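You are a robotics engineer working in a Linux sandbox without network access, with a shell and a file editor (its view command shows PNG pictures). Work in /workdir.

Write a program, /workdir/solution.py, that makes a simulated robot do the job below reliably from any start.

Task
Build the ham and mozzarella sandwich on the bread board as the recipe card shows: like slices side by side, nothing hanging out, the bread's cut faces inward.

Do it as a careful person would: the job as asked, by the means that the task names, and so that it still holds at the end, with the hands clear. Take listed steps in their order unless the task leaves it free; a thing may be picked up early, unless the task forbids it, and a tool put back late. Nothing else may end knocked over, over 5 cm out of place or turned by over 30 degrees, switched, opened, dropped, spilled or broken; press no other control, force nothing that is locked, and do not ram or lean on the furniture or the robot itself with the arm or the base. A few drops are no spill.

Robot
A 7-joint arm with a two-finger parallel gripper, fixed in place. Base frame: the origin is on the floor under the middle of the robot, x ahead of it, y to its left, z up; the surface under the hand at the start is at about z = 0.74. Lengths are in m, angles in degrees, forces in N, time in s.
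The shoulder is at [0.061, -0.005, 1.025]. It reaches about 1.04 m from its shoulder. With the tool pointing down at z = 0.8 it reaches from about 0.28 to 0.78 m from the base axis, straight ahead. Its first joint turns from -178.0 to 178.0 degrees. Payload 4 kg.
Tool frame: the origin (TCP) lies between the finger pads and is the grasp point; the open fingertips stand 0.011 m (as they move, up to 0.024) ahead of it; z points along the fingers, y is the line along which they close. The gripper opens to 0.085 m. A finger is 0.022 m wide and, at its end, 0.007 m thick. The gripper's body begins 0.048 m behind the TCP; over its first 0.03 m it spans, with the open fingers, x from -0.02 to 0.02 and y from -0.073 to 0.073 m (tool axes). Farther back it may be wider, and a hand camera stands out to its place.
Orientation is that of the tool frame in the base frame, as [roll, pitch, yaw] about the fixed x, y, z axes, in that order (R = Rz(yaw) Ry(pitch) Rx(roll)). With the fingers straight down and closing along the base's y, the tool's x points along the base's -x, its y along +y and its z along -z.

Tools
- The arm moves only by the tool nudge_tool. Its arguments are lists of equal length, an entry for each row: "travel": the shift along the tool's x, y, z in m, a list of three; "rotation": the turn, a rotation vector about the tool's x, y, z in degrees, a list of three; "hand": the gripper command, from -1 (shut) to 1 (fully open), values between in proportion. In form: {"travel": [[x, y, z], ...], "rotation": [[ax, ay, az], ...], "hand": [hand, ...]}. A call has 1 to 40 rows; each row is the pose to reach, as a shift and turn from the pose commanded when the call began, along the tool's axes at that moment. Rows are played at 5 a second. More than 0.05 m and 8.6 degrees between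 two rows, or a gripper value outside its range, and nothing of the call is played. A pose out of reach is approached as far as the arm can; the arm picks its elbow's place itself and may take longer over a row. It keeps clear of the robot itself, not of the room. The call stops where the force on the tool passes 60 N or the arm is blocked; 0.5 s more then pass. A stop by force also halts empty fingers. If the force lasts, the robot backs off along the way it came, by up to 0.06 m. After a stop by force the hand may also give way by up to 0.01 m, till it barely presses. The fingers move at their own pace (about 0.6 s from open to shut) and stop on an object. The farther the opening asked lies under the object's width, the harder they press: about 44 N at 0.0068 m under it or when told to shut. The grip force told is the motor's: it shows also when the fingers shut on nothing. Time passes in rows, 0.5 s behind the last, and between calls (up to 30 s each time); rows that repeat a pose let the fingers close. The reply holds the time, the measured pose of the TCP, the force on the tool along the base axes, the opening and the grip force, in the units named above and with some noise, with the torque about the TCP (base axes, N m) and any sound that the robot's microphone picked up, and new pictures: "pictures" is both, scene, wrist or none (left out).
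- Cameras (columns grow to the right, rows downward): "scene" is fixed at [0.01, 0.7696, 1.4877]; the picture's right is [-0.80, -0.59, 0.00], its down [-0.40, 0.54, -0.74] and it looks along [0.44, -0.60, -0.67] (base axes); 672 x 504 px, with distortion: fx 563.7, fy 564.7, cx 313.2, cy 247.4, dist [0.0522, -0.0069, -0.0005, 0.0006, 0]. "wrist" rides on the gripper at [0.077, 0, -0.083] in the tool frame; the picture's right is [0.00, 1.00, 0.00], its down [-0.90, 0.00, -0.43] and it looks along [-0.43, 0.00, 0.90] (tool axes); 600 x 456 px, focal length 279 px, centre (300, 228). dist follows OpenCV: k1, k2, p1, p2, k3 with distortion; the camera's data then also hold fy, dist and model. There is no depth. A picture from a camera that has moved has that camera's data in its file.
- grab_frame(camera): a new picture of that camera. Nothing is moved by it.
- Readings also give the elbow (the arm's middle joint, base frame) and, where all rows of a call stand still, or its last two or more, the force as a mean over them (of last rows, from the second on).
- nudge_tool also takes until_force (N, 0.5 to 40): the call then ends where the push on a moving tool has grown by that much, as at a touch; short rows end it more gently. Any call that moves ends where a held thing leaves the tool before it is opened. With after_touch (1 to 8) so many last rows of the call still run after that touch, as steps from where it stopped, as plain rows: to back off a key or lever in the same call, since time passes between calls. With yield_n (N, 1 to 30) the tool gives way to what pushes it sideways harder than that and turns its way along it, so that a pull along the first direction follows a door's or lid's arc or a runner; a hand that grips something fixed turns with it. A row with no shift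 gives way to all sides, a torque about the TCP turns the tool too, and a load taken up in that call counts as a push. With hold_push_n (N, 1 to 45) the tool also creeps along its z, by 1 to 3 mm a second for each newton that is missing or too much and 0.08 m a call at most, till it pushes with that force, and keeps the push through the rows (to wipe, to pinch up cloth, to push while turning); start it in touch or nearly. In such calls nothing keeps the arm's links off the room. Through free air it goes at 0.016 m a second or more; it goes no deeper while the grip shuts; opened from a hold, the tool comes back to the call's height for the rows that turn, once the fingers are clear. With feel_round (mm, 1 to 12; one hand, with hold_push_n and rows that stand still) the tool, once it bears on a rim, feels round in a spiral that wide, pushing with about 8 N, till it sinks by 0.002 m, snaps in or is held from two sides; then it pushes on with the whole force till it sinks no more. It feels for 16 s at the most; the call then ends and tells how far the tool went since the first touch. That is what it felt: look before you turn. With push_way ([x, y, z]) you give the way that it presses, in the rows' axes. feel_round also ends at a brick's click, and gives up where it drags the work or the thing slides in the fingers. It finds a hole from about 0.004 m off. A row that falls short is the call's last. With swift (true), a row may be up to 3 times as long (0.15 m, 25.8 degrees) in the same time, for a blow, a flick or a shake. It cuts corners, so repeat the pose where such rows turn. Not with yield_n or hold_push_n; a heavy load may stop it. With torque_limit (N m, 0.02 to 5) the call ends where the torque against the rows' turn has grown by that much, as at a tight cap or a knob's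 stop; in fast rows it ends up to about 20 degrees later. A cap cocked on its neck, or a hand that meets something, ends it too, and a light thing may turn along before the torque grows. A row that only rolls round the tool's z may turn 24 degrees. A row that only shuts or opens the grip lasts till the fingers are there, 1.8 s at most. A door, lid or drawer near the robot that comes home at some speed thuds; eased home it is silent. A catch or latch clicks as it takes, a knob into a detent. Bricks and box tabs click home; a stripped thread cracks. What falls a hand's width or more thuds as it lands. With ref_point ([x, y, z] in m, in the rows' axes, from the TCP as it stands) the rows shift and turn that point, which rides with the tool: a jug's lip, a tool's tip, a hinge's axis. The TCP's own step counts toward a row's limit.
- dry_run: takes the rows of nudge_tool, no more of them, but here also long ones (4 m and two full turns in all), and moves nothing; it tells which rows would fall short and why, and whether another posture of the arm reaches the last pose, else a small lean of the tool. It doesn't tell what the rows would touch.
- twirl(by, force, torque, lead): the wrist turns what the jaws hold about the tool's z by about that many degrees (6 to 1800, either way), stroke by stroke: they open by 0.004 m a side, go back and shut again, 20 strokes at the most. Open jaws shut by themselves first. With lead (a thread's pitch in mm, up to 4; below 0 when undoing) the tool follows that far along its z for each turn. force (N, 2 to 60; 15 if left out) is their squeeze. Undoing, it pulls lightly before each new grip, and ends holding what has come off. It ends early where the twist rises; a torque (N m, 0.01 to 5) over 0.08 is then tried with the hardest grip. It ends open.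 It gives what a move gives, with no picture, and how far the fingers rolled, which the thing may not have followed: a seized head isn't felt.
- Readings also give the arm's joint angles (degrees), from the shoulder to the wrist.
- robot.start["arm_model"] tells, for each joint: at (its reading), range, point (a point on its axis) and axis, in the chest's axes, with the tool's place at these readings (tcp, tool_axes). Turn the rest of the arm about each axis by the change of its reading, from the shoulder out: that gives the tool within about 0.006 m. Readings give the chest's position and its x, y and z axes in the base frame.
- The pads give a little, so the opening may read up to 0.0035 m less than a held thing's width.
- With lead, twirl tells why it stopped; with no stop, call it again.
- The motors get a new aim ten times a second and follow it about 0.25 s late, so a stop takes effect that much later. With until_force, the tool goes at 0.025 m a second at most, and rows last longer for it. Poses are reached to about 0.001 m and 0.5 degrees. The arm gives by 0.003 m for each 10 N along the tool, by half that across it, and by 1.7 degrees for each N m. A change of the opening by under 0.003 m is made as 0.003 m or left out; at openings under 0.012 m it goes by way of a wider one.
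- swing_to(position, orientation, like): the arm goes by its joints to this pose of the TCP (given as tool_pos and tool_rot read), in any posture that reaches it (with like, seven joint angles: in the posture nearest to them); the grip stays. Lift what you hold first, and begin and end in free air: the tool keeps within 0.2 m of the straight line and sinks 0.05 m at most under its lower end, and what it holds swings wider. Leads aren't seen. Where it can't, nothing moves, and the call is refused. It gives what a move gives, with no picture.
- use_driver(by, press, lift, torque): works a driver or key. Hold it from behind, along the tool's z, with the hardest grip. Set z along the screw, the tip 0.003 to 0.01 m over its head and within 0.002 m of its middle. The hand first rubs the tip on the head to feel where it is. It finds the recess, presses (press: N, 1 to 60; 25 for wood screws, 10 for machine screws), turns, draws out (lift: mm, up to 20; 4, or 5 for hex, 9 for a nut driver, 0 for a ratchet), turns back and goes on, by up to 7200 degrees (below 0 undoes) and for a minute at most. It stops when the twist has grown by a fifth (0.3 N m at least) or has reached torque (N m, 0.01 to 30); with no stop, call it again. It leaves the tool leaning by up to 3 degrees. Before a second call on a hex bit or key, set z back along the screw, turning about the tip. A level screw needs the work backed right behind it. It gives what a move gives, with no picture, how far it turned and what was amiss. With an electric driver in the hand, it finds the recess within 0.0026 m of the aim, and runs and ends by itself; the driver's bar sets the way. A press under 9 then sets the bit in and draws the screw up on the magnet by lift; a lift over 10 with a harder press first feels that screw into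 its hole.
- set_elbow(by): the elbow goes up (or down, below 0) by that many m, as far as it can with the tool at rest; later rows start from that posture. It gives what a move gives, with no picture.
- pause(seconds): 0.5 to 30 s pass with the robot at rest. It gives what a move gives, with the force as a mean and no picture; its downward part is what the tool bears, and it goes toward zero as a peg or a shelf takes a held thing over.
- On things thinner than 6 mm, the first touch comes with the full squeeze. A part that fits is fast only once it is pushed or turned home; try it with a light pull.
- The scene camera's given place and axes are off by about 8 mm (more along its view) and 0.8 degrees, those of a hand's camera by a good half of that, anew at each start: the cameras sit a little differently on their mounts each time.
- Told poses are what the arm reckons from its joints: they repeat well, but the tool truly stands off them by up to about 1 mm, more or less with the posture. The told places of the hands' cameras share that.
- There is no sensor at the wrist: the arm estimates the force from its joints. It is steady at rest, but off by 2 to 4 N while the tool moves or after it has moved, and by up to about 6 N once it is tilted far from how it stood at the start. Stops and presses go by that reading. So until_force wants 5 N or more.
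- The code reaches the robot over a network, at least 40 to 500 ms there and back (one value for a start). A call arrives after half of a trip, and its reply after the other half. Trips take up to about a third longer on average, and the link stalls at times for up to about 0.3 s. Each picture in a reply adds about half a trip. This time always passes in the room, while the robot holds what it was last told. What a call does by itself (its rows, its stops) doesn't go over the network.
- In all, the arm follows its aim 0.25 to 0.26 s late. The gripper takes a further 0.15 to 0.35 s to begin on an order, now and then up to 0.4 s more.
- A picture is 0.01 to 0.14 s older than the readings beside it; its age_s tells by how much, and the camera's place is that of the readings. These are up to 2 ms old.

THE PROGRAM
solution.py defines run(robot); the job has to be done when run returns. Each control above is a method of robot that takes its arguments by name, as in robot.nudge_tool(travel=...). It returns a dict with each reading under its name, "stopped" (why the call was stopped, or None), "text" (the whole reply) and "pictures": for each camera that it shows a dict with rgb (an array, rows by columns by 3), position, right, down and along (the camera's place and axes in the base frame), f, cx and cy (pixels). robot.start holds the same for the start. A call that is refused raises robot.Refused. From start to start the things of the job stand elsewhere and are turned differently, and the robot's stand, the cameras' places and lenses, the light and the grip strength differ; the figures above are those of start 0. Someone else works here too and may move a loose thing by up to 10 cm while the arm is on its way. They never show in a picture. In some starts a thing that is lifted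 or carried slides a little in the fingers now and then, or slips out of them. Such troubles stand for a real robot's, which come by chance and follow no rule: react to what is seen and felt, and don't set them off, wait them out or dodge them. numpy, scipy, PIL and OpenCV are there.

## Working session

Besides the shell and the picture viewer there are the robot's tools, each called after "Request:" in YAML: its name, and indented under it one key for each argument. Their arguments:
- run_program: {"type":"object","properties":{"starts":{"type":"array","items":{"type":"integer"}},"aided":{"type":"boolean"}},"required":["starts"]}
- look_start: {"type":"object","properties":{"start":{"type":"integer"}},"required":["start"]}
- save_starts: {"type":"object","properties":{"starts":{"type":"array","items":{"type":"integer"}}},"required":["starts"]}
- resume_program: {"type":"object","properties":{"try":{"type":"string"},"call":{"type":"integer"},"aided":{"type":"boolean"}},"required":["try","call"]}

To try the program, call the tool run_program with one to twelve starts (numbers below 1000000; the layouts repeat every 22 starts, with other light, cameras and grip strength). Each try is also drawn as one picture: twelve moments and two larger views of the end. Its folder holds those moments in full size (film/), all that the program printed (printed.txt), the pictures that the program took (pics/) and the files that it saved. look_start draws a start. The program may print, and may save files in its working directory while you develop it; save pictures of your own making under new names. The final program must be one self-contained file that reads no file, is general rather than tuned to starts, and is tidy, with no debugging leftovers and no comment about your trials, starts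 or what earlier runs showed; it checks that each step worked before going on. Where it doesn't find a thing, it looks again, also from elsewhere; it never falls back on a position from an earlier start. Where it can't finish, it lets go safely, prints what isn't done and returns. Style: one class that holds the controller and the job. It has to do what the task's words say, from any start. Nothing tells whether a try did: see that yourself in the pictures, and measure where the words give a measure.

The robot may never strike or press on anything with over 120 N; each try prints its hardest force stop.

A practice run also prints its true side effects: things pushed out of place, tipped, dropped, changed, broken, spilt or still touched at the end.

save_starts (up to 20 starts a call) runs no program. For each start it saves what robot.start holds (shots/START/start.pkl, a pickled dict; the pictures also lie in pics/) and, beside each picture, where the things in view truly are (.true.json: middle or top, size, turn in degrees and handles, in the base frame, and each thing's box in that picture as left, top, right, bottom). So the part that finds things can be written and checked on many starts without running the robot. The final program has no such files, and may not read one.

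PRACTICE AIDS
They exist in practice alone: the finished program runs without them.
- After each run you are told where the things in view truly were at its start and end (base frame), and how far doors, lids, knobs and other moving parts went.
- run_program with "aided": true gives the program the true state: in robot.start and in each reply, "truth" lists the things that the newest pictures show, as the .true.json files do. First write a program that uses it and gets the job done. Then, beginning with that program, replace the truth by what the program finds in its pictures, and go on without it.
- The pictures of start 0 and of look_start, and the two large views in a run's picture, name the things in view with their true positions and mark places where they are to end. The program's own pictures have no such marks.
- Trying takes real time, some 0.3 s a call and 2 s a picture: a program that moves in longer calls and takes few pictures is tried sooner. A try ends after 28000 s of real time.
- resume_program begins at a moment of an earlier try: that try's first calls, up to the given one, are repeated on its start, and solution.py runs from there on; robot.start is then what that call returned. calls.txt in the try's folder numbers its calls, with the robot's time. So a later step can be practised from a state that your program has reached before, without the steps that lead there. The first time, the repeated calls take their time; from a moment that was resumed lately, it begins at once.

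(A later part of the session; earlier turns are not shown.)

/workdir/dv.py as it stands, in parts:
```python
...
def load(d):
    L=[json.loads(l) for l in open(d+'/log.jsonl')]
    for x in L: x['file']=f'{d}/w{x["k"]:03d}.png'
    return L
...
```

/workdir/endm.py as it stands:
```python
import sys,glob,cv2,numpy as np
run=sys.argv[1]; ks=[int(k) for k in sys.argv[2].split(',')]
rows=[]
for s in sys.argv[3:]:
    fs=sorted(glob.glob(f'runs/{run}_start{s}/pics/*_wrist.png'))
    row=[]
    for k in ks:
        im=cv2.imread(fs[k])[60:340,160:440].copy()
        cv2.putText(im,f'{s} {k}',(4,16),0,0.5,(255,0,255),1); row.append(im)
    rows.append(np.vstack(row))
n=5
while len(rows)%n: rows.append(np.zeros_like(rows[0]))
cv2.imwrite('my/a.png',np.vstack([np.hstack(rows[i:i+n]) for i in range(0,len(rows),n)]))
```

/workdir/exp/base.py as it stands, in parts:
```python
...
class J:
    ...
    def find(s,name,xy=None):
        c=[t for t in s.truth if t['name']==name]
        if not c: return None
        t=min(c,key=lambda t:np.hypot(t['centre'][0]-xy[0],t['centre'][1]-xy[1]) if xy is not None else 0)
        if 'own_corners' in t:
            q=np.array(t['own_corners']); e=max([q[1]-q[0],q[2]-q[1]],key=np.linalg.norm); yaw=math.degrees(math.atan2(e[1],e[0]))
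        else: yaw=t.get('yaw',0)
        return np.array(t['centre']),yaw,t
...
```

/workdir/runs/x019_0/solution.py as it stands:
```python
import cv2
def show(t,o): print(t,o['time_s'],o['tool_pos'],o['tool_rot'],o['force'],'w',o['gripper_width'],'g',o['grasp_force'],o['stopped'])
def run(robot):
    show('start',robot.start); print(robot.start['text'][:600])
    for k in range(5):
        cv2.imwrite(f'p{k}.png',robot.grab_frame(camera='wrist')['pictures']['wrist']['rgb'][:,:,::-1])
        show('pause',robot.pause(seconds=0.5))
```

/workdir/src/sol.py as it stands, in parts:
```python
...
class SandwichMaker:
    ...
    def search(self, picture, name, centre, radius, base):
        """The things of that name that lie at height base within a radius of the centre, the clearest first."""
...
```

Request:
run_program:
  starts: [132,133,134,135,136,137,138,139,140,141,142]

```text
start 132: the program ran to its end; ended at 538 s after 376 calls; force stops 0; side effects: none; picture: runs/052_start132/film.png
truly, at the start (base frame, m): roll bottom middle [0.453, 0.522, 0.753], turned -83.0 degrees; courgette slice middle [0.622, 0.543, 0.747], turned -83.0 degrees; tomato slice middle [0.435, -0.015, 0.748], turned -51.0 degrees; tomato slice middle [0.415, -0.121, 0.748], turned -1.0 degrees; mozzarella slice middle [0.506, -0.028, 0.749]; mozzarella slice middle [0.487, -0.134, 0.749]; ham slice middle [0.583, -0.043, 0.745], its own corners [[0.562, -0.006, 0.745], [0.55, -0.069, 0.745], [0.604, -0.08, 0.745], [0.616, -0.016, 0.745]], 100% lying open; ham slice middle [0.562, -0.149, 0.745], its own corners [[0.541, -0.112, 0.745], [0.53, -0.175, 0.745], [0.583, -0.185, 0.745], [0.596, -0.122, 0.745]], 100% lying open; rocket leaf middle [0.651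, -0.056, 0.745], its own corners [[0.643, -0.03, 0.745], [0.634, -0.077, 0.745], [0.66, -0.083, 0.745], [0.669, -0.034, 0.745]], 100% lying open; rocket leaf middle [0.631, -0.162, 0.745], its own corners [[0.623, -0.135, 0.746], [0.614, -0.183, 0.746], [0.639, -0.188, 0.746], [0.649, -0.14, 0.746]], 100% lying open; roll top middle [0.537, 0.533, 0.756], turned -83.0 degrees; bread board middle [0.538, 0.229, 0.748], turned 86.0 degrees
truly, at the end (base frame, m): roll bottom middle [0.538, 0.23, 0.765], turned -95.0 degrees; courgette slice middle [0.538, 0.228, 0.778], turned -95.0 degrees; ham slice middle [0.544, 0.259, 0.797], its own corners [[0.57, 0.226, 0.795], [0.571, 0.288, 0.796], [0.518, 0.291, 0.795], [0.516, 0.231, 0.788]], 100% lying open; ham slice middle [0.535, 0.2, 0.798], its own corners [[0.511, 0.234, 0.793], [0.505, 0.172, 0.794], [0.559, 0.167, 0.796], [0.566, 0.23, 0.801]], 100% lying open; roll top middle [0.537, 0.228, 0.815], turned -95.0 degrees; bread board middle [0.538, 0.229, 0.748], turned 86.0 degrees; blue platter middle [0.536, -0.089, 0.745], turned -101.0 degrees; recipe card middle [0.859, 0.201, 0.873], turned -88.0 degrees; blue platter middle [0.557, 0.535, 0.745], turned -83.0 degrees
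The sandwich is built.

start 133: the program ran to its end; ended at 506 s after 372 calls; force stops 0; side effects: none; picture: runs/052_start133/film.png
truly, at the start (base frame, m): roll bottom middle [0.453, 0.498, 0.753], turned -69.0 degrees; courgette slice middle [0.611, 0.558, 0.747], turned -69.0 degrees; tomato slice middle [0.449, -0.052, 0.748], turned -52.0 degrees; tomato slice middle [0.426, -0.158, 0.748], turned -2.0 degrees; mozzarella slice middle [0.519, -0.067, 0.749]; mozzarella slice middle [0.497, -0.173, 0.749]; ham slice middle [0.595, -0.083, 0.745], its own corners [[0.575, -0.046, 0.745], [0.562, -0.109, 0.745], [0.616, -0.12, 0.745], [0.63, -0.057, 0.745]], 100% lying open; ham slice middle [0.573, -0.189, 0.745], its own corners [[0.552, -0.151, 0.745], [0.54, -0.214, 0.745], [0.593, -0.225, 0.745], [0.607, -0.163, 0.745]], 100% lying open; rocket leaf middle [0.664, -0.098, 0.745], its own corners [[0.656, -0.071, 0.745], [0.646, -0.119, 0.745], [0.672, -0.124, 0.745], [0.682, -0.076, 0.745]], 100% lying open; rocket leaf middle [0.642, -0.203, 0.745], its own corners [[0.634, -0.176, 0.746], [0.624, -0.224, 0.746], [0.649, -0.229, 0.746], [0.66, -0.182, 0.746]], 100% lying open; roll top middle [0.532, 0.528, 0.756], turned -69.0 degrees; bread board middle [0.575, 0.195, 0.748], turned -95.0 degrees; blue platter middle [0.548, -0.128, 0.745], turned -102.0 degrees
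truly, at the end (base frame, m): roll bottom middle [0.575, 0.196, 0.765], turned -95.0 degrees; courgette slice middle [0.574, 0.194, 0.778], turned -95.0 degrees; ham slice middle [0.578, 0.228, 0.797], its own corners [[0.603, 0.196, 0.792], [0.606, 0.255, 0.792], [0.554, 0.262, 0.793], [0.548, 0.2, 0.795]], 97% lying open; ham slice middle [0.572, 0.165, 0.798], its own corners [[0.548, 0.2, 0.798], [0.541, 0.137, 0.795], [0.595, 0.131, 0.796], [0.602, 0.194, 0.795]], 100% lying open; roll top middle [0.574, 0.195, 0.815], turned -95.0 degrees; bread board middle [0.575, 0.195, 0.748], turned -95.0 degrees; blue platter middle [0.548, -0.128, 0.745], turned -102.0 degrees; recipe card middle [0.877, 0.247, 0.873], turned -86.0 degrees
The sandwich is built.

start 134: the program ran to its end; ended at 514 s after 355 calls; force stops 0; side effects: none; picture: runs/052_start134/film.png
truly, at the start (base frame, m): roll bottom middle [0.375, 0.518, 0.753], turned -91.0 degrees; courgette slice middle [0.545, 0.515, 0.747], turned -91.0 degrees; tomato slice middle [0.372, -0.104, 0.748], turned -37.0 degrees; tomato slice middle [0.378, -0.212, 0.748], turned 13.0 degrees; mozzarella slice middle [0.444, -0.1, 0.749]; mozzarella slice middle [0.45, -0.208, 0.749]; ham slice middle [0.521, -0.096, 0.745], its own corners [[0.492, -0.065, 0.745], [0.496, -0.129, 0.745], [0.551, -0.127, 0.745], [0.547, -0.062, 0.745]], 100% lying open; ham slice middle [0.528, -0.204, 0.745], its own corners [[0.498, -0.173, 0.745], [0.502, -0.237, 0.745], [0.557, -0.234, 0.745], [0.554, -0.169, 0.745]], 100% lying open; rocket leaf middle [0.591, -0.092, 0.745], its own corners [[0.577, -0.068, 0.745], [0.58, -0.117, 0.745], [0.606, -0.116, 0.745], [0.603, -0.066,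 0.745]], 100% lying open; rocket leaf middle [0.597, -0.2, 0.745], its own corners [[0.583, -0.175, 0.746], [0.586, -0.224, 0.746], [0.611, -0.223, 0.746], [0.609, -0.174, 0.746]], 100% lying open; roll top middle [0.46, 0.517, 0.756], turned -91.0 degrees; bread board middle [0.534, 0.168, 0.748], turned 114.0 degrees; blue platter middle [0.48, 0.516, 0.745], turned -91.0 degrees
truly, at the end (base frame, m): roll bottom middle [0.535, 0.166, 0.765], turned 114.0 degrees; courgette slice middle [0.535, 0.165, 0.778], turned 114.0 degrees; ham slice middle [0.523, 0.192, 0.798], its own corners [[0.485, 0.21, 0.797], [0.511, 0.153, 0.794], [0.561, 0.175, 0.796], [0.535, 0.23, 0.791]], 100% lying open; ham slice middle [0.546, 0.138, 0.799], its own corners [[0.507, 0.155, 0.8], [0.535, 0.098, 0.794], [0.584, 0.121, 0.796], [0.557, 0.179, 0.8]], 100% lying open; roll top middle [0.536, 0.165, 0.816], turned 114.0 degrees; bread board middle [0.534, 0.168, 0.748], turned 114.0 degrees; recipe card middle [0.817, 0.272, 0.873], turned -87.0 degrees; blue platter middle [0.488, -0.152, 0.745], turned -87.0 degrees
The sandwich is built.

start 135: the program ran to its end; ended at 505 s after 384 calls; force stops 0; side effects: none; picture: runs/052_start135/film.png
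truly, at the start (base frame, m): roll bottom middle [0.374, 0.597, 0.753], turned -77.0 degrees; courgette slice middle [0.539, 0.636, 0.747], turned -77.0 degrees; tomato slice middle [0.425, 0.019, 0.748], turned -43.0 degrees; tomato slice middle [0.419, -0.088, 0.748], turned 7.0 degrees; mozzarella slice middle [0.497, 0.015, 0.749]; mozzarella slice middle [0.492, -0.093, 0.749]; ham slice middle [0.575, 0.01, 0.745], its own corners [[0.549, 0.044, 0.745], [0.546, -0.02, 0.745], [0.601, -0.024, 0.745], [0.605, 0.041, 0.745]], 100% lying open; ham slice middle [0.569, -0.097, 0.745], its own corners [[0.542, -0.063, 0.745], [0.539, -0.127, 0.745], [0.594, -0.131, 0.745], [0.599, -0.067, 0.745]], 100% lying open; rocket leaf middle [0.645, 0.006, 0.745], its own corners [[0.634, 0.031, 0.745], [0.631, -0.017, 0.745], [0.657, -0.019, 0.745], [0.66, 0.03, 0.745]], 100% lying open; rocket leaf middle [0.639, -0.102, 0.745], its own corners [[0.627, -0.076, 0.746], [0.624, -0.125, 0.746], [0.65, -0.127, 0.746], [0.653, -0.078, 0.746]], 100% lying open; roll top middle [0.457, 0.616, 0.756], turned -77.0 degrees; bread board middle [0.51, 0.222, 0.748], turned -172.0 degrees; recipe card middle [0.811, 0.371, 0.873], turned -99.0 degrees; blue platter middle [0.535, -0.041, 0.745], turned -93.0 degrees
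truly, at the end (base frame, m): roll bottom middle [0.508, 0.222, 0.765], turned -171.0 degrees; courgette slice middle [0.504, 0.222, 0.778], turned -171.0 degrees; tomato slice middle [0.478, 0.218, 0.785], turned 44.0 degrees; ham slice middle [0.538, 0.227, 0.798], its own corners [[0.515, 0.193, 0.793], [0.573, 0.208, 0.792], [0.563, 0.26, 0.794], [0.501, 0.247, 0.796]], 100% lying open; ham slice middle [0.481, 0.221, 0.799], its own corners [[0.51, 0.252, 0.798], [0.447, 0.244, 0.795], [0.453, 0.19, 0.797], [0.516, 0.198, 0.8]], 100% lying open; roll top middle [0.506, 0.224, 0.816], turned -172.0 degrees; bread board middle [0.51, 0.222, 0.748], turned -172.0 degrees; blue platter middle [0.535, -0.041, 0.745], turned -93.0 degrees; recipe card middle [0.811, 0.371, 0.873], turned -99.0 degrees
The sandwich is built.

start 136: the program ran to its end; ended at 328 s after 223 calls; force stops 0; side effects: none; picture: runs/052_start136/film.png
truly, at the start (base frame, m): roll bottom middle [0.524, 0.534, 0.753], turned -91.0 degrees; courgette slice middle [0.694, 0.532, 0.747], turned -91.0 degrees; tomato slice middle [0.537, -0.037, 0.748], turned -41.0 degrees; tomato slice middle [0.535, -0.145, 0.748], turned 9.0 degrees; mozzarella slice middle [0.61, -0.038, 0.749]; mozzarella slice middle [0.608, -0.146, 0.749]; ham slice middle [0.687, -0.04, 0.745], its own corners [[0.661, -0.007, 0.745], [0.659, -0.071, 0.745], [0.715, -0.073, 0.745], [0.716, -0.008, 0.745]], 100% lying open; ham slice middle [0.685, -0.148, 0.745], its own corners [[0.658, -0.115, 0.745], [0.657, -0.179, 0.745], [0.712, -0.18, 0.745], [0.714, -0.116, 0.745]], 100% lying open; rocket leaf middle [0.757, -0.041, 0.745], its own corners [[0.745, -0.017, 0.745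], [0.744, -0.065, 0.745], [0.77, -0.066, 0.745], [0.771, -0.017, 0.745]], 100% lying open; rocket leaf middle [0.755, -0.149, 0.745], its own corners [[0.742, -0.124, 0.746], [0.742, -0.173, 0.746], [0.767, -0.174, 0.746], [0.769, -0.125, 0.746]], 100% lying open; roll top middle [0.609, 0.533, 0.756], turned -91.0 degrees; bread board middle [0.659, 0.214, 0.748], turned 32.0 degrees; blue platter middle [0.649, -0.093, 0.745], turned -91.0 degrees
truly, at the end (base frame, m): roll bottom middle [0.658, 0.215, 0.765], turned -148.0 degrees; courgette slice middle [0.65, 0.337, 0.752], turned -147.0 degrees; tomato slice middle [0.537, -0.037, 0.748], turned -41.0 degrees; tomato slice middle [0.535, -0.145, 0.748], turned 9.0 degrees; mozzarella slice middle [0.61, -0.038, 0.749]; mozzarella slice middle [0.608, -0.146, 0.749]; ham slice middle [0.687, -0.04, 0.745], its own corners [[0.661, -0.007, 0.745], [0.659, -0.071, 0.745], [0.715, -0.073, 0.745], [0.716, -0.008, 0.745]], 100% lying open; rocket leaf middle [0.757, -0.041, 0.745], its own corners [[0.745, -0.017, 0.745], [0.744, -0.065, 0.745], [0.77, -0.066, 0.745], [0.771, -0.017, 0.745]], 100% lying open; rocket leaf middle [0.755, -0.149, 0.745], its own corners [[0.742, -0.124, 0.746], [0.742, -0.173, 0.746], [0.767, -0.174, 0.746], [0.769, -0.125, 0.746]], 100% lying open; roll top middle [0.609, 0.533, 0.756], turned -91.0 degrees; bread board middle [0.66, 0.215, 0.748], turned 32.0 degrees; blue platter middle [0.629, 0.533, 0.745], turned -91.0 degrees
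Stopped: the courgette slice will not come to lie on its seat. Not laid: courgette slice, tomato slice, tomato slice, mozzarella slice, mozzarella slice, ham slice, ham slice, rocket leaf, rocket leaf, roll top.

start 137: the program ran to its end; ended at 578 s after 445 calls; force stops 0; side effects: none; picture: runs/052_start137/film.png
truly, at the start (base frame, m): roll bottom middle [0.493, 0.551, 0.753], turned -84.0 degrees; courgette slice middle [0.662, 0.569, 0.747], turned -84.0 degrees; tomato slice middle [0.452, -0.063, 0.748], turned -34.0 degrees; tomato slice middle [0.464, -0.17, 0.748], turned 16.0 degrees; mozzarella slice middle [0.524, -0.055, 0.749]; mozzarella slice middle [0.536, -0.162, 0.749]; ham slice middle [0.601, -0.046, 0.745], its own corners [[0.57, -0.018, 0.745], [0.577, -0.081, 0.745], [0.632, -0.076, 0.745], [0.626, -0.011, 0.745]], 100% lying open; ham slice middle [0.613, -0.154, 0.745], its own corners [[0.581, -0.124, 0.745], [0.589, -0.188, 0.745], [0.644, -0.182, 0.745], [0.637, -0.118, 0.745]], 100% lying open; rocket leaf middle [0.671, -0.039, 0.745], its own corners [[0.655, -0.016, 0.745], [0.661, -0.064, 0.745], [0.686, -0.062, 0.745], [0.681, -0.013, 0.745]], 100% lying open; rocket leaf middle [0.683, -0.146, 0.745], its own corners [[0.667, -0.123, 0.746], [0.672, -0.171, 0.746], [0.698, -0.169, 0.746], [0.693, -0.12, 0.746]], 100% lying open; roll top middle [0.578, 0.56, 0.756], turned -84.0 degrees; bread board middle [0.549, 0.232, 0.748], turned -95.0 degrees; blue platter middle [0.57, -0.104, 0.745], turned -84.0 degrees
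truly, at the end (base frame, m): roll bottom middle [0.549, 0.231, 0.765], turned -95.0 degrees; ham slice middle [0.552, 0.259, 0.797], its own corners [[0.578, 0.227, 0.792], [0.58, 0.288, 0.795], [0.526, 0.291, 0.795], [0.523, 0.231, 0.788]], 100% lying open; ham slice middle [0.545, 0.202, 0.798], its own corners [[0.521, 0.236, 0.795], [0.516, 0.173, 0.794], [0.57, 0.169, 0.796], [0.575, 0.231, 0.799]], 100% lying open; roll top middle [0.548, 0.23, 0.815], turned -95.0 degrees; bread board middle [0.549, 0.232, 0.748], turned -95.0 degrees; blue platter middle [0.57, -0.104, 0.745], turned -84.0 degrees
The sandwich is built.

start 138: the program ran to its end; ended at 633 s after 425 calls; force stops 0; side effects: none; picture: runs/052_start138/film.png
truly, at the start (base frame, m): roll bottom middle [0.523, 0.554, 0.753], turned -98.0 degrees; courgette slice middle [0.692, 0.53, 0.747], turned -98.0 degrees; tomato slice middle [0.468, -0.014, 0.748], turned -35.0 degrees; tomato slice middle [0.477, -0.122, 0.748], turned 15.0 degrees; mozzarella slice middle [0.54, -0.008, 0.749]; mozzarella slice middle [0.549, -0.116, 0.749]; ham slice middle [0.617, -0.002, 0.745], its own corners [[0.587, 0.028, 0.745], [0.593, -0.036, 0.745], [0.648, -0.032, 0.745], [0.643, 0.033, 0.745]], 100% lying open; ham slice middle [0.626, -0.11, 0.745], its own corners [[0.595, -0.079, 0.745], [0.602, -0.144, 0.745], [0.656, -0.139, 0.745], [0.652, -0.075, 0.745]], 100% lying open; rocket leaf middle [0.687, 0.004, 0.745], its own corners [[0.672, 0.027, 0.745], [0.676, -0.022, 0.745], [0.702, -0.02, 0.745], [0.698, 0.03, 0.745]], 100% lying open; rocket leaf middle [0.696, -0.104, 0.745], its own corners [[0.681, -0.08, 0.746], [0.685, -0.129, 0.746], [0.711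, -0.127, 0.746], [0.707, -0.078, 0.746]], 100% lying open; roll top middle [0.607, 0.542, 0.756], turned -98.0 degrees; bread board middle [0.617, 0.224, 0.748], turned 165.0 degrees; blue platter middle [0.585, -0.059, 0.745], turned -85.0 degrees
truly, at the end (base frame, m): roll bottom middle [0.615, 0.224, 0.765], turned 165.0 degrees; courgette slice middle [0.614, 0.223, 0.778], turned 165.0 degrees; ham slice middle [0.635, 0.219, 0.8], its own corners [[0.672, 0.236, 0.797], [0.614, 0.251, 0.798], [0.596, 0.204, 0.804], [0.656, 0.183, 0.798]], 100% lying open; ham slice middle [0.588, 0.232, 0.798], its own corners [[0.626, 0.248, 0.791], [0.566, 0.266, 0.794], [0.551, 0.216, 0.794], [0.61, 0.195, 0.796]], 100% lying open; roll top middle [0.619, 0.224, 0.819], turned 166.0 degrees; bread board middle [0.617, 0.224, 0.748], turned 165.0 degrees; blue platter middle [0.585, -0.059, 0.745], turned -85.0 degrees
The sandwich is built.

start 139: the program ran to its end; ended at 638 s after 362 calls; force stops 0; side effects: none; picture: runs/052_start139/film.png
truly, at the start (base frame, m): courgette slice middle [0.658, 0.545, 0.747], turned -101.0 degrees; tomato slice middle [0.469, -0.076, 0.748], turned -30.0 degrees; tomato slice middle [0.487, -0.182, 0.748], turned 20.0 degrees; mozzarella slice middle [0.54, -0.064, 0.749]; mozzarella slice middle [0.559, -0.17, 0.749]; ham slice middle [0.617, -0.051, 0.745], its own corners [[0.584, -0.024, 0.745], [0.595, -0.087, 0.745], [0.65, -0.078, 0.745], [0.639, -0.014, 0.745]], 100% lying open; ham slice middle [0.635, -0.157, 0.745], its own corners [[0.602, -0.13, 0.745], [0.613, -0.193, 0.745], [0.667, -0.184, 0.745], [0.657, -0.12, 0.745]], 100% lying open; rocket leaf middle [0.686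, -0.039, 0.745], its own corners [[0.669, -0.017, 0.745], [0.677, -0.065, 0.745], [0.703, -0.061, 0.745], [0.695, -0.012, 0.745]], 100% lying open; rocket leaf middle [0.704, -0.145, 0.745], its own corners [[0.687, -0.123, 0.746], [0.696, -0.171, 0.746], [0.721, -0.167, 0.746], [0.713, -0.119, 0.746]], 100% lying open; bread board middle [0.583, 0.236, 0.748], turned -95.0 degrees; blue platter middle [0.59, -0.11, 0.745], turned -80.0 degrees
truly, at the end (base frame, m): roll bottom middle [0.528, 0.256, 0.765], turned -95.0 degrees; courgette slice middle [0.529, 0.255, 0.778], turned -95.0 degrees; tomato slice middle [0.531, 0.284, 0.785], turned 66.0 degrees; ham slice middle [0.533, 0.282, 0.797], its own corners [[0.559, 0.25, 0.792], [0.561, 0.31, 0.794], [0.507, 0.314, 0.795], [0.504, 0.254, 0.788]], 100% lying open; ham slice middle [0.525, 0.225, 0.799], its own corners [[0.499, 0.258, 0.796], [0.496, 0.195, 0.794], [0.55, 0.192, 0.796], [0.555, 0.255, 0.798]], 100% lying open; roll top middle [0.528, 0.255, 0.815], turned -95.0 degrees; bread board middle [0.527, 0.256, 0.748], turned -95.0 degrees; blue platter middle [0.59, -0.11, 0.745], turned -80.0 degrees
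The sandwich is built.

start 140: the program ran to its end; ended at 508 s after 379 calls; force stops 0; side effects: none; picture: runs/052_start140/film.png
truly, at the start (base frame, m): roll bottom middle [0.503, 0.46, 0.753], turned -88.0 degrees; courgette slice middle [0.673, 0.466, 0.747], turned -88.0 degrees; tomato slice middle [0.571, -0.095, 0.748], turned -38.0 degrees; tomato slice middle [0.574, -0.203, 0.748], turned 12.0 degrees; mozzarella slice middle [0.644, -0.093, 0.749]; mozzarella slice middle [0.647, -0.201, 0.749]; ham slice middle [0.721, -0.091, 0.745], its own corners [[0.693, -0.06, 0.745], [0.695, -0.123, 0.745], [0.75, -0.122, 0.745], [0.749, -0.057, 0.745]], 100% lying open; ham slice middle [0.724, -0.199, 0.745], its own corners [[0.695, -0.167, 0.745], [0.698, -0.231, 0.745], [0.752, -0.23, 0.745], [0.752, -0.165, 0.745]], 100% lying open; rocket leaf middle [0.791, -0.089, 0.745], its own corners [[0.778, -0.065, 0.745], [0.779, -0.113, 0.745], [0.805, -0.113, 0.745], [0.804, -0.064, 0.745]], 100% lying open; rocket leaf middle [0.794, -0.197, 0.745], its own corners [[0.781, -0.172, 0.746], [0.782, -0.221, 0.746], [0.808, -0.221, 0.746], [0.807, -0.172, 0.746]], 100% lying open; roll top middle [0.588, 0.463, 0.756], turned -88.0 degrees; bread board middle [0.667, 0.166, 0.748], turned -178.0 degrees
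truly, at the end (base frame, m): roll bottom middle [0.667, 0.167, 0.765], turned -178.0 degrees; courgette slice middle [0.664, 0.167, 0.778], turned -178.0 degrees; tomato slice middle [0.696, 0.168, 0.785], turned -25.0 degrees; ham slice middle [0.636, 0.167, 0.799], its own corners [[0.608, 0.136, 0.795], [0.67, 0.144, 0.802], [0.664, 0.198, 0.799], [0.601, 0.19, 0.794]], 100% lying open; ham slice middle [0.694, 0.173, 0.798], its own corners [[0.728, 0.195, 0.793], [0.667, 0.204, 0.792], [0.659, 0.15, 0.797], [0.721, 0.141, 0.794]], 100% lying open; roll top middle [0.666, 0.168, 0.816], turned -178.0 degrees; bread board middle [0.667, 0.166, 0.748], turned -178.0 degrees; blue platter middle [0.686, -0.146, 0.745], turned -88.0 degrees
The sandwich is built.

start 141: the program ran to its end; ended at 509 s after 382 calls; force stops 0; side effects: none; picture: runs/052_start141/film.png
truly, at the start (base frame, m): roll bottom middle [0.447, 0.534, 0.753], turned -81.0 degrees; courgette slice middle [0.614, 0.561, 0.747], turned -81.0 degrees; tomato slice middle [0.406, 0.008, 0.748], turned -46.0 degrees; tomato slice middle [0.395, -0.1, 0.748], turned 4.0 degrees; mozzarella slice middle [0.478, 0.001, 0.749]; mozzarella slice middle [0.468, -0.107, 0.749]; ham slice middle [0.555, -0.007, 0.745], its own corners [[0.531, 0.027, 0.745], [0.525, -0.036, 0.745], [0.58, -0.042, 0.745], [0.586, 0.022, 0.745]], 100% lying open; ham slice middle [0.544, -0.115, 0.745], its own corners [[0.52, -0.079, 0.745], [0.514, -0.144, 0.745], [0.568, -0.149, 0.745], [0.576, -0.085, 0.745]], 100% lying open; rocket leaf middle [0.625, -0.014, 0.745], its own corners [[0.614, 0.011, 0.745], [0.61, -0.037, 0.745], [0.635, -0.04, 0.745], [0.64, 0.009, 0.745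]], 100% lying open; rocket leaf middle [0.614, -0.122, 0.745], its own corners [[0.603, -0.096, 0.746], [0.599, -0.145, 0.746], [0.624, -0.147, 0.746], [0.63, -0.098, 0.746]], 100% lying open; roll top middle [0.531, 0.548, 0.756], turned -81.0 degrees; bread board middle [0.541, 0.249, 0.748], turned 164.0 degrees; blue platter middle [0.513, -0.057, 0.745], turned -96.0 degrees
truly, at the end (base frame, m): roll bottom middle [0.541, 0.248, 0.765], turned 164.0 degrees; courgette slice middle [0.54, 0.249, 0.778], turned 164.0 degrees; ham slice middle [0.511, 0.259, 0.797], its own corners [[0.548, 0.275, 0.794], [0.49, 0.293, 0.794], [0.474, 0.243, 0.791], [0.531, 0.223, 0.794]], 98% lying open; ham slice middle [0.571, 0.238, 0.798], its own corners [[0.533, 0.219, 0.796], [0.595, 0.204, 0.794], [0.609, 0.257, 0.796], [0.547, 0.273, 0.8]], 100% lying open; roll top middle [0.543, 0.248, 0.815], turned 164.0 degrees; bread board middle [0.541, 0.249, 0.748], turned 164.0 degrees; blue platter middle [0.513, -0.057, 0.745], turned -96.0 degrees; blue platter middle [0.55, 0.551, 0.745], turned -81.0 degrees
The sandwich is built.

start 142: the program ran to its end; ended at 515 s after 381 calls; force stops 0; side effects: none; picture: runs/052_start142/film.png
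truly, at the start (base frame, m): roll bottom middle [0.488, 0.53, 0.753], turned -86.0 degrees; courgette slice middle [0.658, 0.542, 0.747], turned -86.0 degrees; tomato slice middle [0.5, -0.074, 0.748], turned -44.0 degrees; tomato slice middle [0.492, -0.181, 0.748], turned 6.0 degrees; mozzarella slice middle [0.572, -0.079, 0.749]; mozzarella slice middle [0.564, -0.187, 0.749]; ham slice middle [0.649, -0.085, 0.745], its own corners [[0.624, -0.051, 0.745], [0.62, -0.115, 0.745], [0.675, -0.119, 0.745], [0.68, -0.055, 0.745]], 100% lying open; ham slice middle [0.641, -0.193, 0.745], its own corners [[0.616, -0.158, 0.745], [0.611, -0.222, 0.745], [0.666, -0.226, 0.745], [0.672, -0.162, 0.745]], 100% lying open; rocket leaf middle [0.719, -0.09, 0.745], its own corners [[0.708, -0.065, 0.745], [0.705, -0.114, 0.745], [0.73, -0.116, 0.745], [0.734, -0.067, 0.745]], 100% lying open; rocket leaf middle [0.711, -0.198, 0.745], its own corners [[0.7, -0.172, 0.746], [0.696, -0.221, 0.746], [0.722, -0.223, 0.746], [0.726, -0.174, 0.746]], 100% lying open; roll top middle [0.573, 0.536, 0.756], turned -86.0 degrees; bread board middle [0.586, 0.199, 0.748], turned 115.0 degrees; blue platter middle [0.608, -0.136, 0.745], turned -94.0 degrees
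truly, at the end (base frame, m): roll bottom middle [0.587, 0.201, 0.765], turned 114.0 degrees; courgette slice middle [0.587, 0.204, 0.778], turned 114.0 degrees; ham slice middle [0.576, 0.23, 0.797], its own corners [[0.538, 0.247, 0.795], [0.564, 0.192, 0.793], [0.613, 0.215, 0.791], [0.587, 0.269, 0.793]], 100% lying open; ham slice middle [0.6, 0.176, 0.799], its own corners [[0.561, 0.193, 0.797], [0.589, 0.136, 0.795], [0.638, 0.159, 0.796], [0.611, 0.216, 0.796]], 100% lying open; roll top middle [0.588, 0.204, 0.816], turned 114.0 degrees; bread board middle [0.586, 0.199, 0.748], turned 115.0 degrees; blue platter middle [0.608, -0.136, 0.745], turned -94.0 degrees
The sandwich is built.
```

View /workdir/runs/052_start136/film.png

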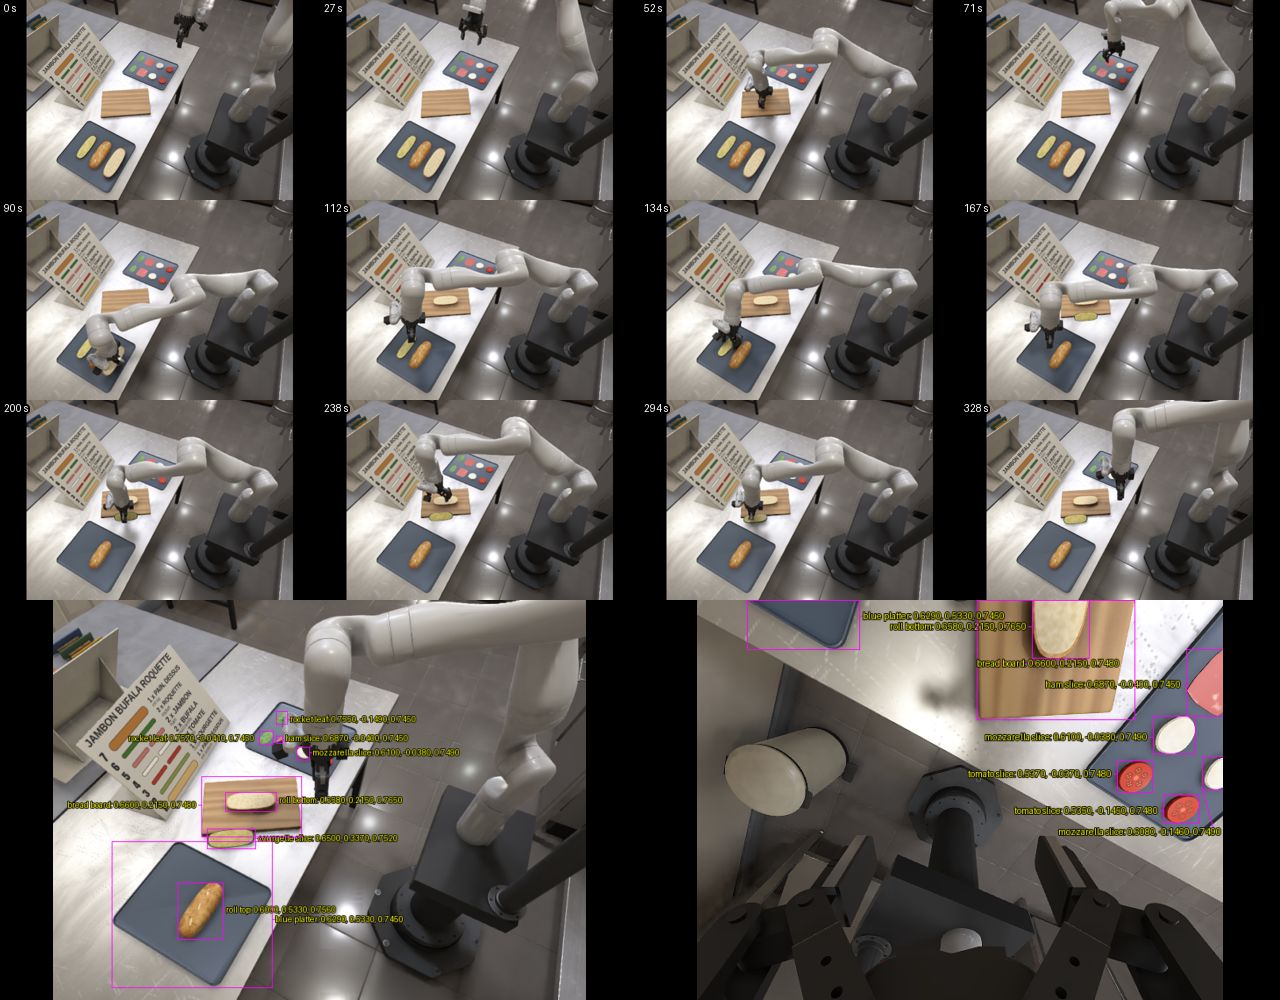

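```bash
cd /workdir; cat seq2.py; cat pk.py; ls runs/052_start136 runs/052_start136/pics | head -30; ls runs/052_start136/pics | wc -l; sed -n 1,3p runs/052_start136/calls.txt | cut -c1-300
```

```text
import sys,glob,json,numpy as np
# prints a compact trace: height class of each wrist picture, to spot repeats
for d in sys.argv[1:]:
    fs=sorted(glob.glob(f'runs/{d}/pics/*_wrist.json'))
    P=[(f.split('/')[-1][:3],json.load(open(f))['position']) for f in fs[16:]]
    print(d,' '.join(f"{n}({p[0]*100:.0f},{p[1]*100:.0f})" for n,p in P if p[2]<0.887 or 0.935<p[2]<0.945 and abs(p[1]-0.2)>0.15))
import sys,glob,cv2,numpy as np
# pk.py cols size x0 y0 x1 y1 dir:n,n,n ...
n,sz,x0,y0,x1,y1=map(int,sys.argv[1:7]); t=[]
for a in sys.argv[7:]:
    d,ks=a.split(':')
    for k in ks.split(','):
        im=cv2.imread(f'runs/{d}/pics/{int(k):03d}_wrist.png')[y0:y1,x0:x1]
        im=cv2.resize(im,(sz,sz*(y1-y0)//(x1-x0)),interpolation=cv2.INTER_AREA if sz<x1-x0 else cv2.INTER_CUBIC)
        cv2.putText(im,d[-3:]+' '+k,(4,16),0,0.5,(255,0,255),1); t.append(im)
while len(t)%n: t.append(np.zeros_like(t[0]))
cv2.imwrite('my/a.png',np.vstack([np.hstack(t[i:i+n]) for i in range(0,len(t),n)]))
runs/052_start136:
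calls.txt
film
film.png
pics
printed.txt
solution.py

runs/052_start136/pics:
000_scene.json
000_scene.png
000_wrist.json
000_wrist.png
004_wrist.json
004_wrist.png
007_wrist.json
007_wrist.png
009_wrist.json
009_wrist.png
012_wrist.json
012_wrist.png
014_wrist.json
014_wrist.png
017_wrist.json
017_wrist.png
019_wrist.json
019_wrist.png
022_wrist.json
022_wrist.png
025_wrist.json
126
1 13.4 s swing_to
2 16.4 s nudge_tool
3 16.6 s grab_frame
```

```bash
cd /workdir && python3 - <<'E'
import glob,json
calls={int(l.split()[0]):l.strip() for l in open('runs/052_start136/calls.txt')}
for f in sorted(glob.glob('runs/052_start136/pics/*_wrist.json'))[16:]:
    n=int(f.split('/')[-1][:3]); j=json.load(open(f))
    print(n,calls.get(n,'')[:40],[round(x,3) for x in j['position']],end=' | ')
E
```

```text
50 50 93.3 s nudge_tool [0.552, 0.565, 0.92] | 52 52 95.0 s grab_frame [0.528, 0.609, 0.873] | 61 61 106.0 s grab_frame [0.525, 0.608, 0.883] | 66 66 114.3 s nudge_tool [0.656, 0.305, 0.883] | 74 74 125.0 s nudge_tool [0.707, 0.23, 0.92] | 77 77 128.8 s grab_frame [0.707, 0.23, 0.92] | 79 79 131.4 s grab_frame [0.704, 0.54, 0.941] | 82 82 135.7 s nudge_tool [0.689, 0.525, 1.01] | 96 96 153.9 s nudge_tool [0.706, 0.526, 0.941] | 98 98 156.8 s nudge_tool [0.695, 0.54, 0.904] | 114 114 177.4 s grab_frame [0.693, 0.539, 0.908] | 121 121 186.9 s nudge_tool [0.608, 0.278, 0.923] | 129 129 199.6 s nudge_tool [0.71, 0.534, 0.941] | 132 132 203.4 s nudge_tool [0.631, 0.491, 1.009] | 134 134 206.5 s nudge_tool [0.401, 0.445, 1.139] | 136 136 208.2 s nudge_tool [0.491, 0.356, 1.138] | 139 139 212.5 s nudge_tool [0.56, 0.25, 1.138] | 141 141 215.2 s nudge_tool [0.604, 0.13, 1.138] | 143 143 218.5 s nudge_tool [0.618, 0.004, 1.139] | 145 145 220.1 s nudge_tool [0.607, -0.121, 1.139] | 148 148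 224.7 s nudge_tool [0.565, -0.241, 1.138] | 150 150 227.1 s nudge_tool [0.498, -0.348, 1.139] | 152 152 230.0 s nudge_tool [0.647, 0.318, 0.94] | 154 154 233.7 s nudge_tool [0.676, 0.341, 0.89] | 162 162 244.8 s nudge_tool [0.656, 0.326, 0.939] | 164 164 248.0 s nudge_tool [0.675, 0.343, 0.89] | 172 172 256.4 s grab_frame [0.655, 0.326, 0.94] | 174 174 260.3 s nudge_tool [0.628, 0.311, 0.99] | 185 185 276.5 s nudge_tool [0.684, 0.332, 0.94] | 188 188 281.0 s nudge_tool [0.633, 0.357, 0.979] | 190 190 282.4 s grab_frame [0.698, 0.351, 0.891] | 193 193 286.4 s nudge_tool [0.679, 0.335, 0.939] | 195 195 290.1 s nudge_tool [0.628, 0.36, 0.98] | 198 198 294.4 s nudge_tool [0.698, 0.35, 0.889] | 201 201 299.1 s nudge_tool [0.678, 0.334, 0.939] | 203 203 300.9 s nudge_tool [0.693, 0.349, 0.889] | 211 211 311.0 s grab_frame [0.674, 0.333, 0.939] | 213 213 312.8 s grab_frame [0.62, 0.36, 0.98] | 215 215 316.8 s nudge_tool [0.695, 0.349, 0.889] | 223 223 328.2 s nudge_tool [0.676, 0.333, 0.939] | 225  [0.655, 0.326, 0.99] | 236  [0.704, 0.357, 0.939] | 238  [0.705, 0.374, 0.889] | 246  [0.685, 0.355, 0.94] | 248  [0.717, 0.38, 0.889] | 255  [0.698, 0.364, 0.939] | 
```

```bash
cd /workdir && python3 pk.py 4 400 0 0 600 456 052_start136:98,114,121,152,154,162,174,185,190,203,211,255; sed -n 95,135p runs/052_start136/calls.txt | tr '\n' ';'
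```

```text
95 151.6 s pause;96 153.9 s nudge_tool;97 154.9 s nudge_tool;98 156.8 s nudge_tool;99 156.9 s grab_frame;100 158.2 s pause;101 159.3 s pause;102 160.5 s pause;103 161.6 s pause;104 163.6 s nudge_tool;105 166.4 s nudge_tool;106 166.5 s grab_frame;107 169.6 s nudge_tool;108 169.7 s grab_frame;109 172.4 s nudge_tool;110 172.5 s grab_frame;111 174.8 s nudge_tool;112 174.9 s grab_frame;113 177.2 s nudge_tool;114 177.4 s grab_frame;115 179.7 s nudge_tool;116 179.8 s grab_frame;117 182.2 s nudge_tool;118 182.3 s grab_frame;119 184.5 s nudge_tool;120 184.6 s grab_frame;121 186.9 s nudge_tool;122 187.0 s grab_frame;123 189.3 s nudge_tool;124 189.4 s grab_frame;125 194.9 s nudge_tool;126 195.0 s grab_frame;127 196.5 s nudge_tool;128 196.7 s grab_frame;129 199.6 s nudge_tool;130 200.8 s nudge_tool;131 201.9 s nudge_tool;132 203.4 s nudge_tool;133 205.2 s nudge_tool;134 206.5 s nudge_tool;135 206.7 s grab_frame;
```

View /workdir/my/a.png

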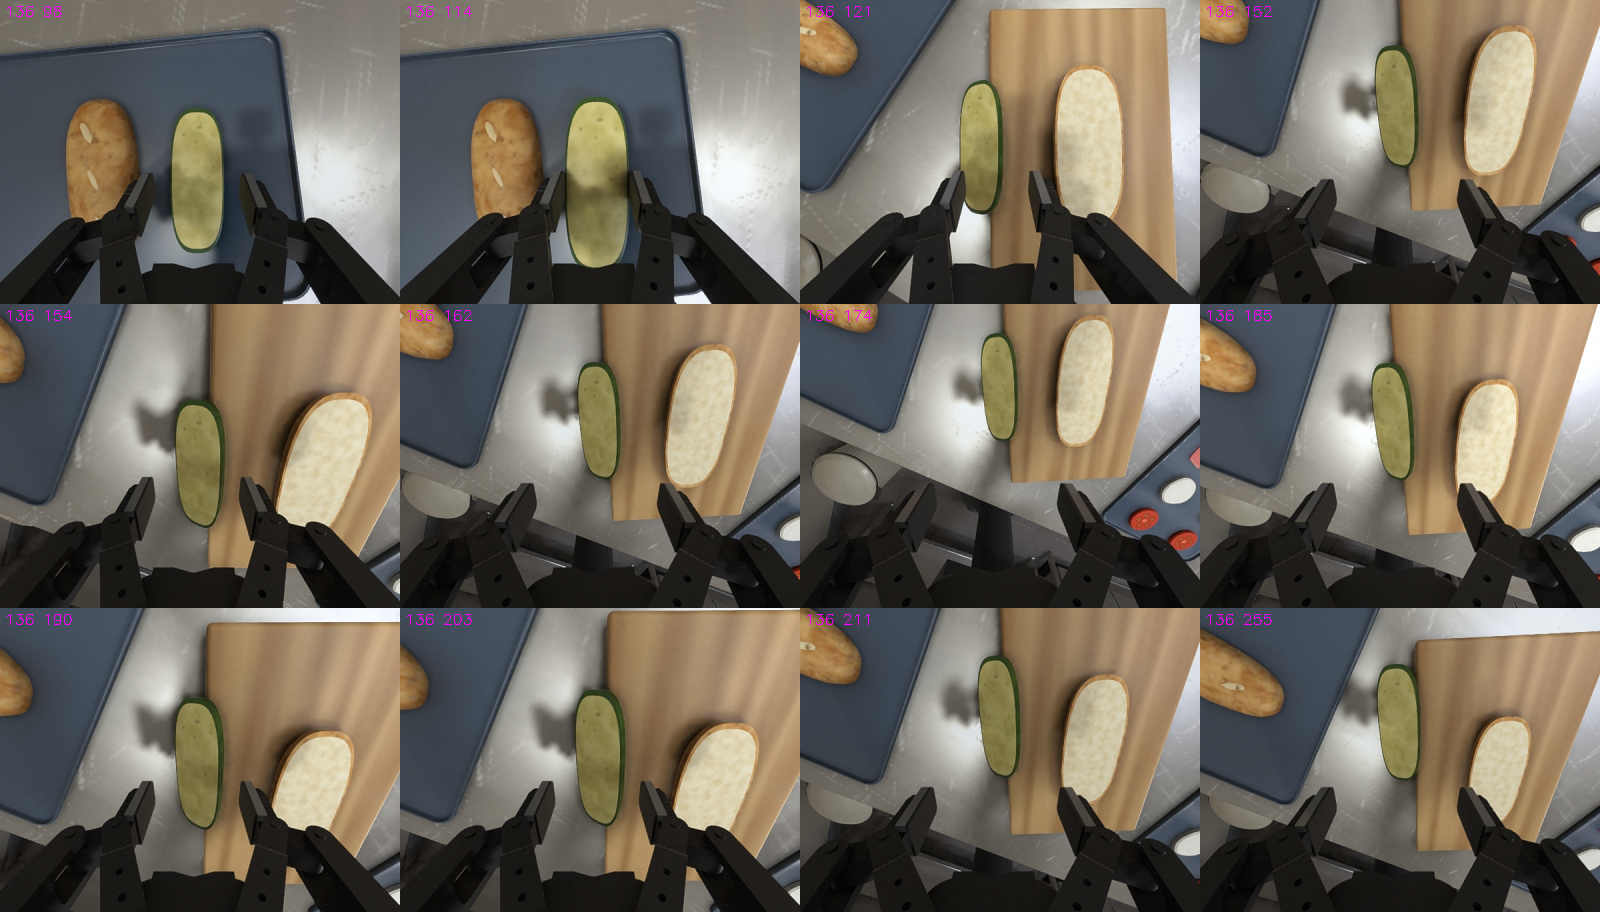

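```bash
cd /workdir && python3 - <<'E'
import glob,re,collections
tot=collections.Counter(); 
for f in sorted(glob.glob('runs/0[3-5]*_start*/dev.txt')):
    L=open(f).read().split('\n'); name=None; ev=[]
    for i,l in enumerate(L):
        m=re.search(r'pic \d+ (carry\S*) (.*)',l)
        if m:
            name=m.group(2); 
        if 'close_on True' in l: stage=0
        if ' in_hand ' in l and name:
            stage+=1
            tot[name,stage]+=1
            v=l.split()[2]
            if v=='None' or (v not in('0',) ):
                ev.append((l.split()[0],name[:9],stage,v,l[l.find('true'):][:50] if 'true' in l else ''))
    ev=[e for e in ev if not e[1].startswith('rocket')]
    if ev: print(f[5:-8],*ev,sep='\n    ')
print(tot)
E
```

```text
030_start1
    ('168.1', 'courgette', 1, '-0.0053', 'true-[-1.4 -0.1] yaw -0 z 0.780 tilt 0')
    ('176.3', 'courgette', 2, '-0.0050', 'true-[-0.7  0.6] yaw 0 z 0.795 tilt 1')
    ('269.0', 'tomato sl', 2, 'None', 'true-[1.3 0.4] yaw 0 z 0.760 tilt 0')
030_start11
    ('230.9', 'courgette', 1, '-0.0039', 'true-[-0.4 -0.8] yaw 0 z 0.779 tilt 0')
030_start14
    ('170.7', 'courgette', 1, '-0.0050', 'true-[-2.1 -1.6] yaw 0 z 0.781 tilt 0')
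    ('179.8', 'courgette', 2, '-0.0036', 'true-[-1.5 -0. ] yaw -0 z 0.795 tilt 0')
030_start16
    ('93.7', 'roll bott', 1, '0.0037', 'true-[ 1.3 -0.3] yaw 0 z 0.782 tilt 0')
030_start5
    ('150.2', 'courgette', 1, '-0.0061', 'true-[-3.4  0.1] yaw -0 z 0.780 tilt 1')
    ('159.4', 'courgette', 2, '-0.0036', 'true-[-2.7  0.1] yaw 0 z 0.795 tilt 0')
    ('233.1', 'tomato sl', 1, 'None', 'true-[-1.4  0.1] yaw 0 z 0.748 tilt 0')
030_start7
    ('160.5', 'courgette', 1, 'None', 'true-[-3.2 -0.6] yaw -1 z 0.747 tilt 0')
    ('191.8', 'courgette', 1, '-0.0047', 'true-[-0.7  0.5] yaw 0 z 0.781 tilt 1')
    ('198.6', 'courgette', 2, '-0.0044', 'true-[-0.4  0.3] yaw 0 z 0.796 tilt 1')
    ('648.7', 'roll top', 1, '0.0047', 'true-[ 1.5 -0.1] yaw -1 z 0.790 tilt 0')
    ('655.5', 'roll top', 2, '0.0038', 'true-[ 1.1 -0. ] yaw -1 z 0.834 tilt 0')
031_start10
    ('143.7', 'courgette', 1, '-0.0061', 'true-[-2.1 -0. ] yaw -0 z 0.780 tilt 0')
    ('152.7', 'courgette', 2, '-0.0043', 'true-[-1.1 -0. ] yaw -1 z 0.795 tilt 0')
    ('546.6', 'roll top', 2, '0.0041', 'true-[-0.1 -0.7] yaw -1 z 0.833 tilt 0')
031_start12
    ('148.9', 'courgette', 2, '-0.0060', 'true-[ 0.9 -0.5] yaw 0 z 0.796 tilt 0')
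    ('178.9', 'courgette', 1, '-0.0061', 'true-[ 1.5 -0.1] yaw -1 z 0.796 tilt 0')
    ('184.1', 'courgette', 2, '-0.0045', 'true-[ 2.  -0.4] yaw -1 z 0.796 tilt 0')
    ('220.8', 'tomato sl', 1, 'None', 'true-[0.2 1.1] yaw 0 z 0.748 tilt 0')
    ('285.8', 'tomato sl', 1, 'None', 'true-[-0.4 -0.3] yaw 0 z 0.748 tilt 0')
031_start15
    ('141.8', 'courgette', 1, '-0.0037', 'true-[-1.  -0.6] yaw -1 z 0.780 tilt 1')
    ('151.3', 'courgette', 2, '-0.0061', 'true-[-0.1  0.4] yaw -0 z 0.796 tilt 0')
031_start3
    ('147.2', 'courgette', 1, '-0.0068', 'true-[-2.1  0.4] yaw -0 z 0.781 tilt 1')
    ('155.4', 'courgette', 2, '-0.0078', 'true-[-2.3 -0.3] yaw 0 z 0.796 tilt 0')
031_start6
    ('143.6', 'courgette', 1, '-0.0049', 'true-[-1.3 -1.4] yaw 0 z 0.781 tilt 0')
031_start8
    ('157.0', 'courgette', 1, '-0.0057', 'true-[-2.  -0.5] yaw 0 z 0.781 tilt 1')
    ('165.3', 'courgette', 2, '-0.0068', 'true-[-0.7 -0.9] yaw 0 z 0.796 tilt 0')
031_start9
    ('147.9', 'courgette', 1, '-0.0046', 'true-[-1.5 -0.4] yaw 1 z 0.780 tilt 0')
035_start17
    ('501.9', 'roll top', 2, 'None', 'true-[ 23.9 340.6] yaw 72 z 0.756 tilt 0')
035_start18
    ('102.2', 'roll bott', 2, '0.0038', 'true-[1. 0.] yaw 0 z 0.785 tilt 0')
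041_start1
    ('236.2', 'tomato sl', 1, 'None', 'true-[-0.4  0.2] yaw 0 z 0.748 tilt 0')
    ('264.5', 'tomato sl', 1, 'None', 'true-[-1.  1.] yaw 0 z 0.748 tilt 0')
    ('689.2', 'roll top', 1, 'None', 'true-[-0.9  1.5] yaw 0 z 0.756 tilt 0')
041_start15
    ('517.4', 'roll top', 2, 'None', 'true-[ 83.5 152.5] yaw 33 z 0.760 tilt 4')
    ('535.8', 'roll top', 1, '0.0046', 'true-[4.5 1.2] yaw 0 z 0.788 tilt 4')
    ('541.3', 'roll top', 2, '0.0044', 'true-[4.9 0.5] yaw 0 z 0.831 tilt 4')
041_start19
    ('535.4', 'roll top', 1, 'None', 'true-[-0.1 -0.3] yaw -0 z 0.756 tilt 0')
043_start105
    ('194.0', 'tomato sl', 2, 'None', 'true-[-0.2 -0.3] yaw 0 z 0.800 tilt 0')
    ('582.5', 'roll top', 1, '0.0039', 'true-[ 1.7 -0.5] yaw -0 z 0.787 tilt 1')
    ('589.9', 'roll top', 2, '0.0044', 'true-[1.4 0. ] yaw 0 z 0.832 tilt 0')
046_start105
    ('480.2', 'roll top', 2, '0.0038', 'true-[1.1 0. ] yaw -0 z 0.834 tilt 0')
051_start112
    ('539.0', 'roll top', 2, 'None', 'true-[-181.7  123.1] yaw 44 z 0.761 tilt 13')
    ('565.3', 'roll top', 1, '0.0037', 'true-[ 6.4 -3.2] yaw -1 z 0.794 tilt 14')
051_start116
    ('106.2', 'roll bott', 2, '0.0035', 'true-[-0.7 -1.4] yaw 0 z 0.783 tilt 5')
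051_start117
    ('223.2', 'tomato sl', 2, '0.0040', 'true-[-0.  -0.8] yaw 0 z 0.800 tilt 0')
    ('527.5', 'roll top', 2, 'None', 'true-[289.8  -6.3] yaw -6 z 0.760 tilt 3')
Counter({('rocket leaf', 1): 105, ('tomato slice', 1): 103, ('rocket leaf', 2): 99, ('tomato slice', 2): 98, ('mozzarella slice', 1): 96, ('mozzarella slice', 2): 96, ('ham slice', 1): 96, ('ham slice', 2): 96, ('courgette slice', 1): 50, ('courgette slice', 2): 49, ('roll bottom', 1): 48, ('roll bottom', 2): 48, ('roll top', 1): 48, ('roll top', 2): 46})
```

```bash
cd /workdir && for d in runs/052_start1*; do echo -n "${d#runs/052_start} $(ls $d/pics/*_wrist.png | wc -l); "; done; echo; python3 endm.py 052 -8,-1 132 133 134 135 137 138 139 140 141 142; cat x.sh ev.sh
```

```text
132 85; 133 85; 134 85; 135 87; 136 62; 137 98; 138 95; 139 85; 140 87; 141 86; 142 87; 
#!/bin/sh
# x.sh file 'python assignments'
cd /workdir; (cat src/sol.py; echo; echo "$2"; cat exp/$1.py) > solution.py
#!/bin/sh
# ev.sh START : only the events worth reading
d=$(dirname $(ls /workdir/runs/*_start$1/dev.txt | tail -1))
echo "== $d"
grep -v "    > " $d/dev.txt | grep "STOP\|TEXT\|None\|False\|give_back\|review\|hangs_out True\|rumpled\|drag\|follow\|move_along\|survey\|calibrate\|ACCEPT <ham\|ACCEPT <rocket\|ACCEPT <roll top\|ACCEPT <cour" | grep -v "hangs_out False\|choose_grip None\|  pic\|survey 90 {'bread" | sed 's/, pic)//; s/ slice//g; s/stopped in row//; s/; the commanded pose is//; s/lies_open/op/g; s/the held thing //; s/\([^0-9]\)0\.\([0-9]\)/\1.\2/g; s/  */ /g; s/ACCEPT <\([a-z ]*\) \[.*fit \([0-9.]*\).*SEAT/ACC \1 fit \2/' | cut -c1-${W:-130}
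```

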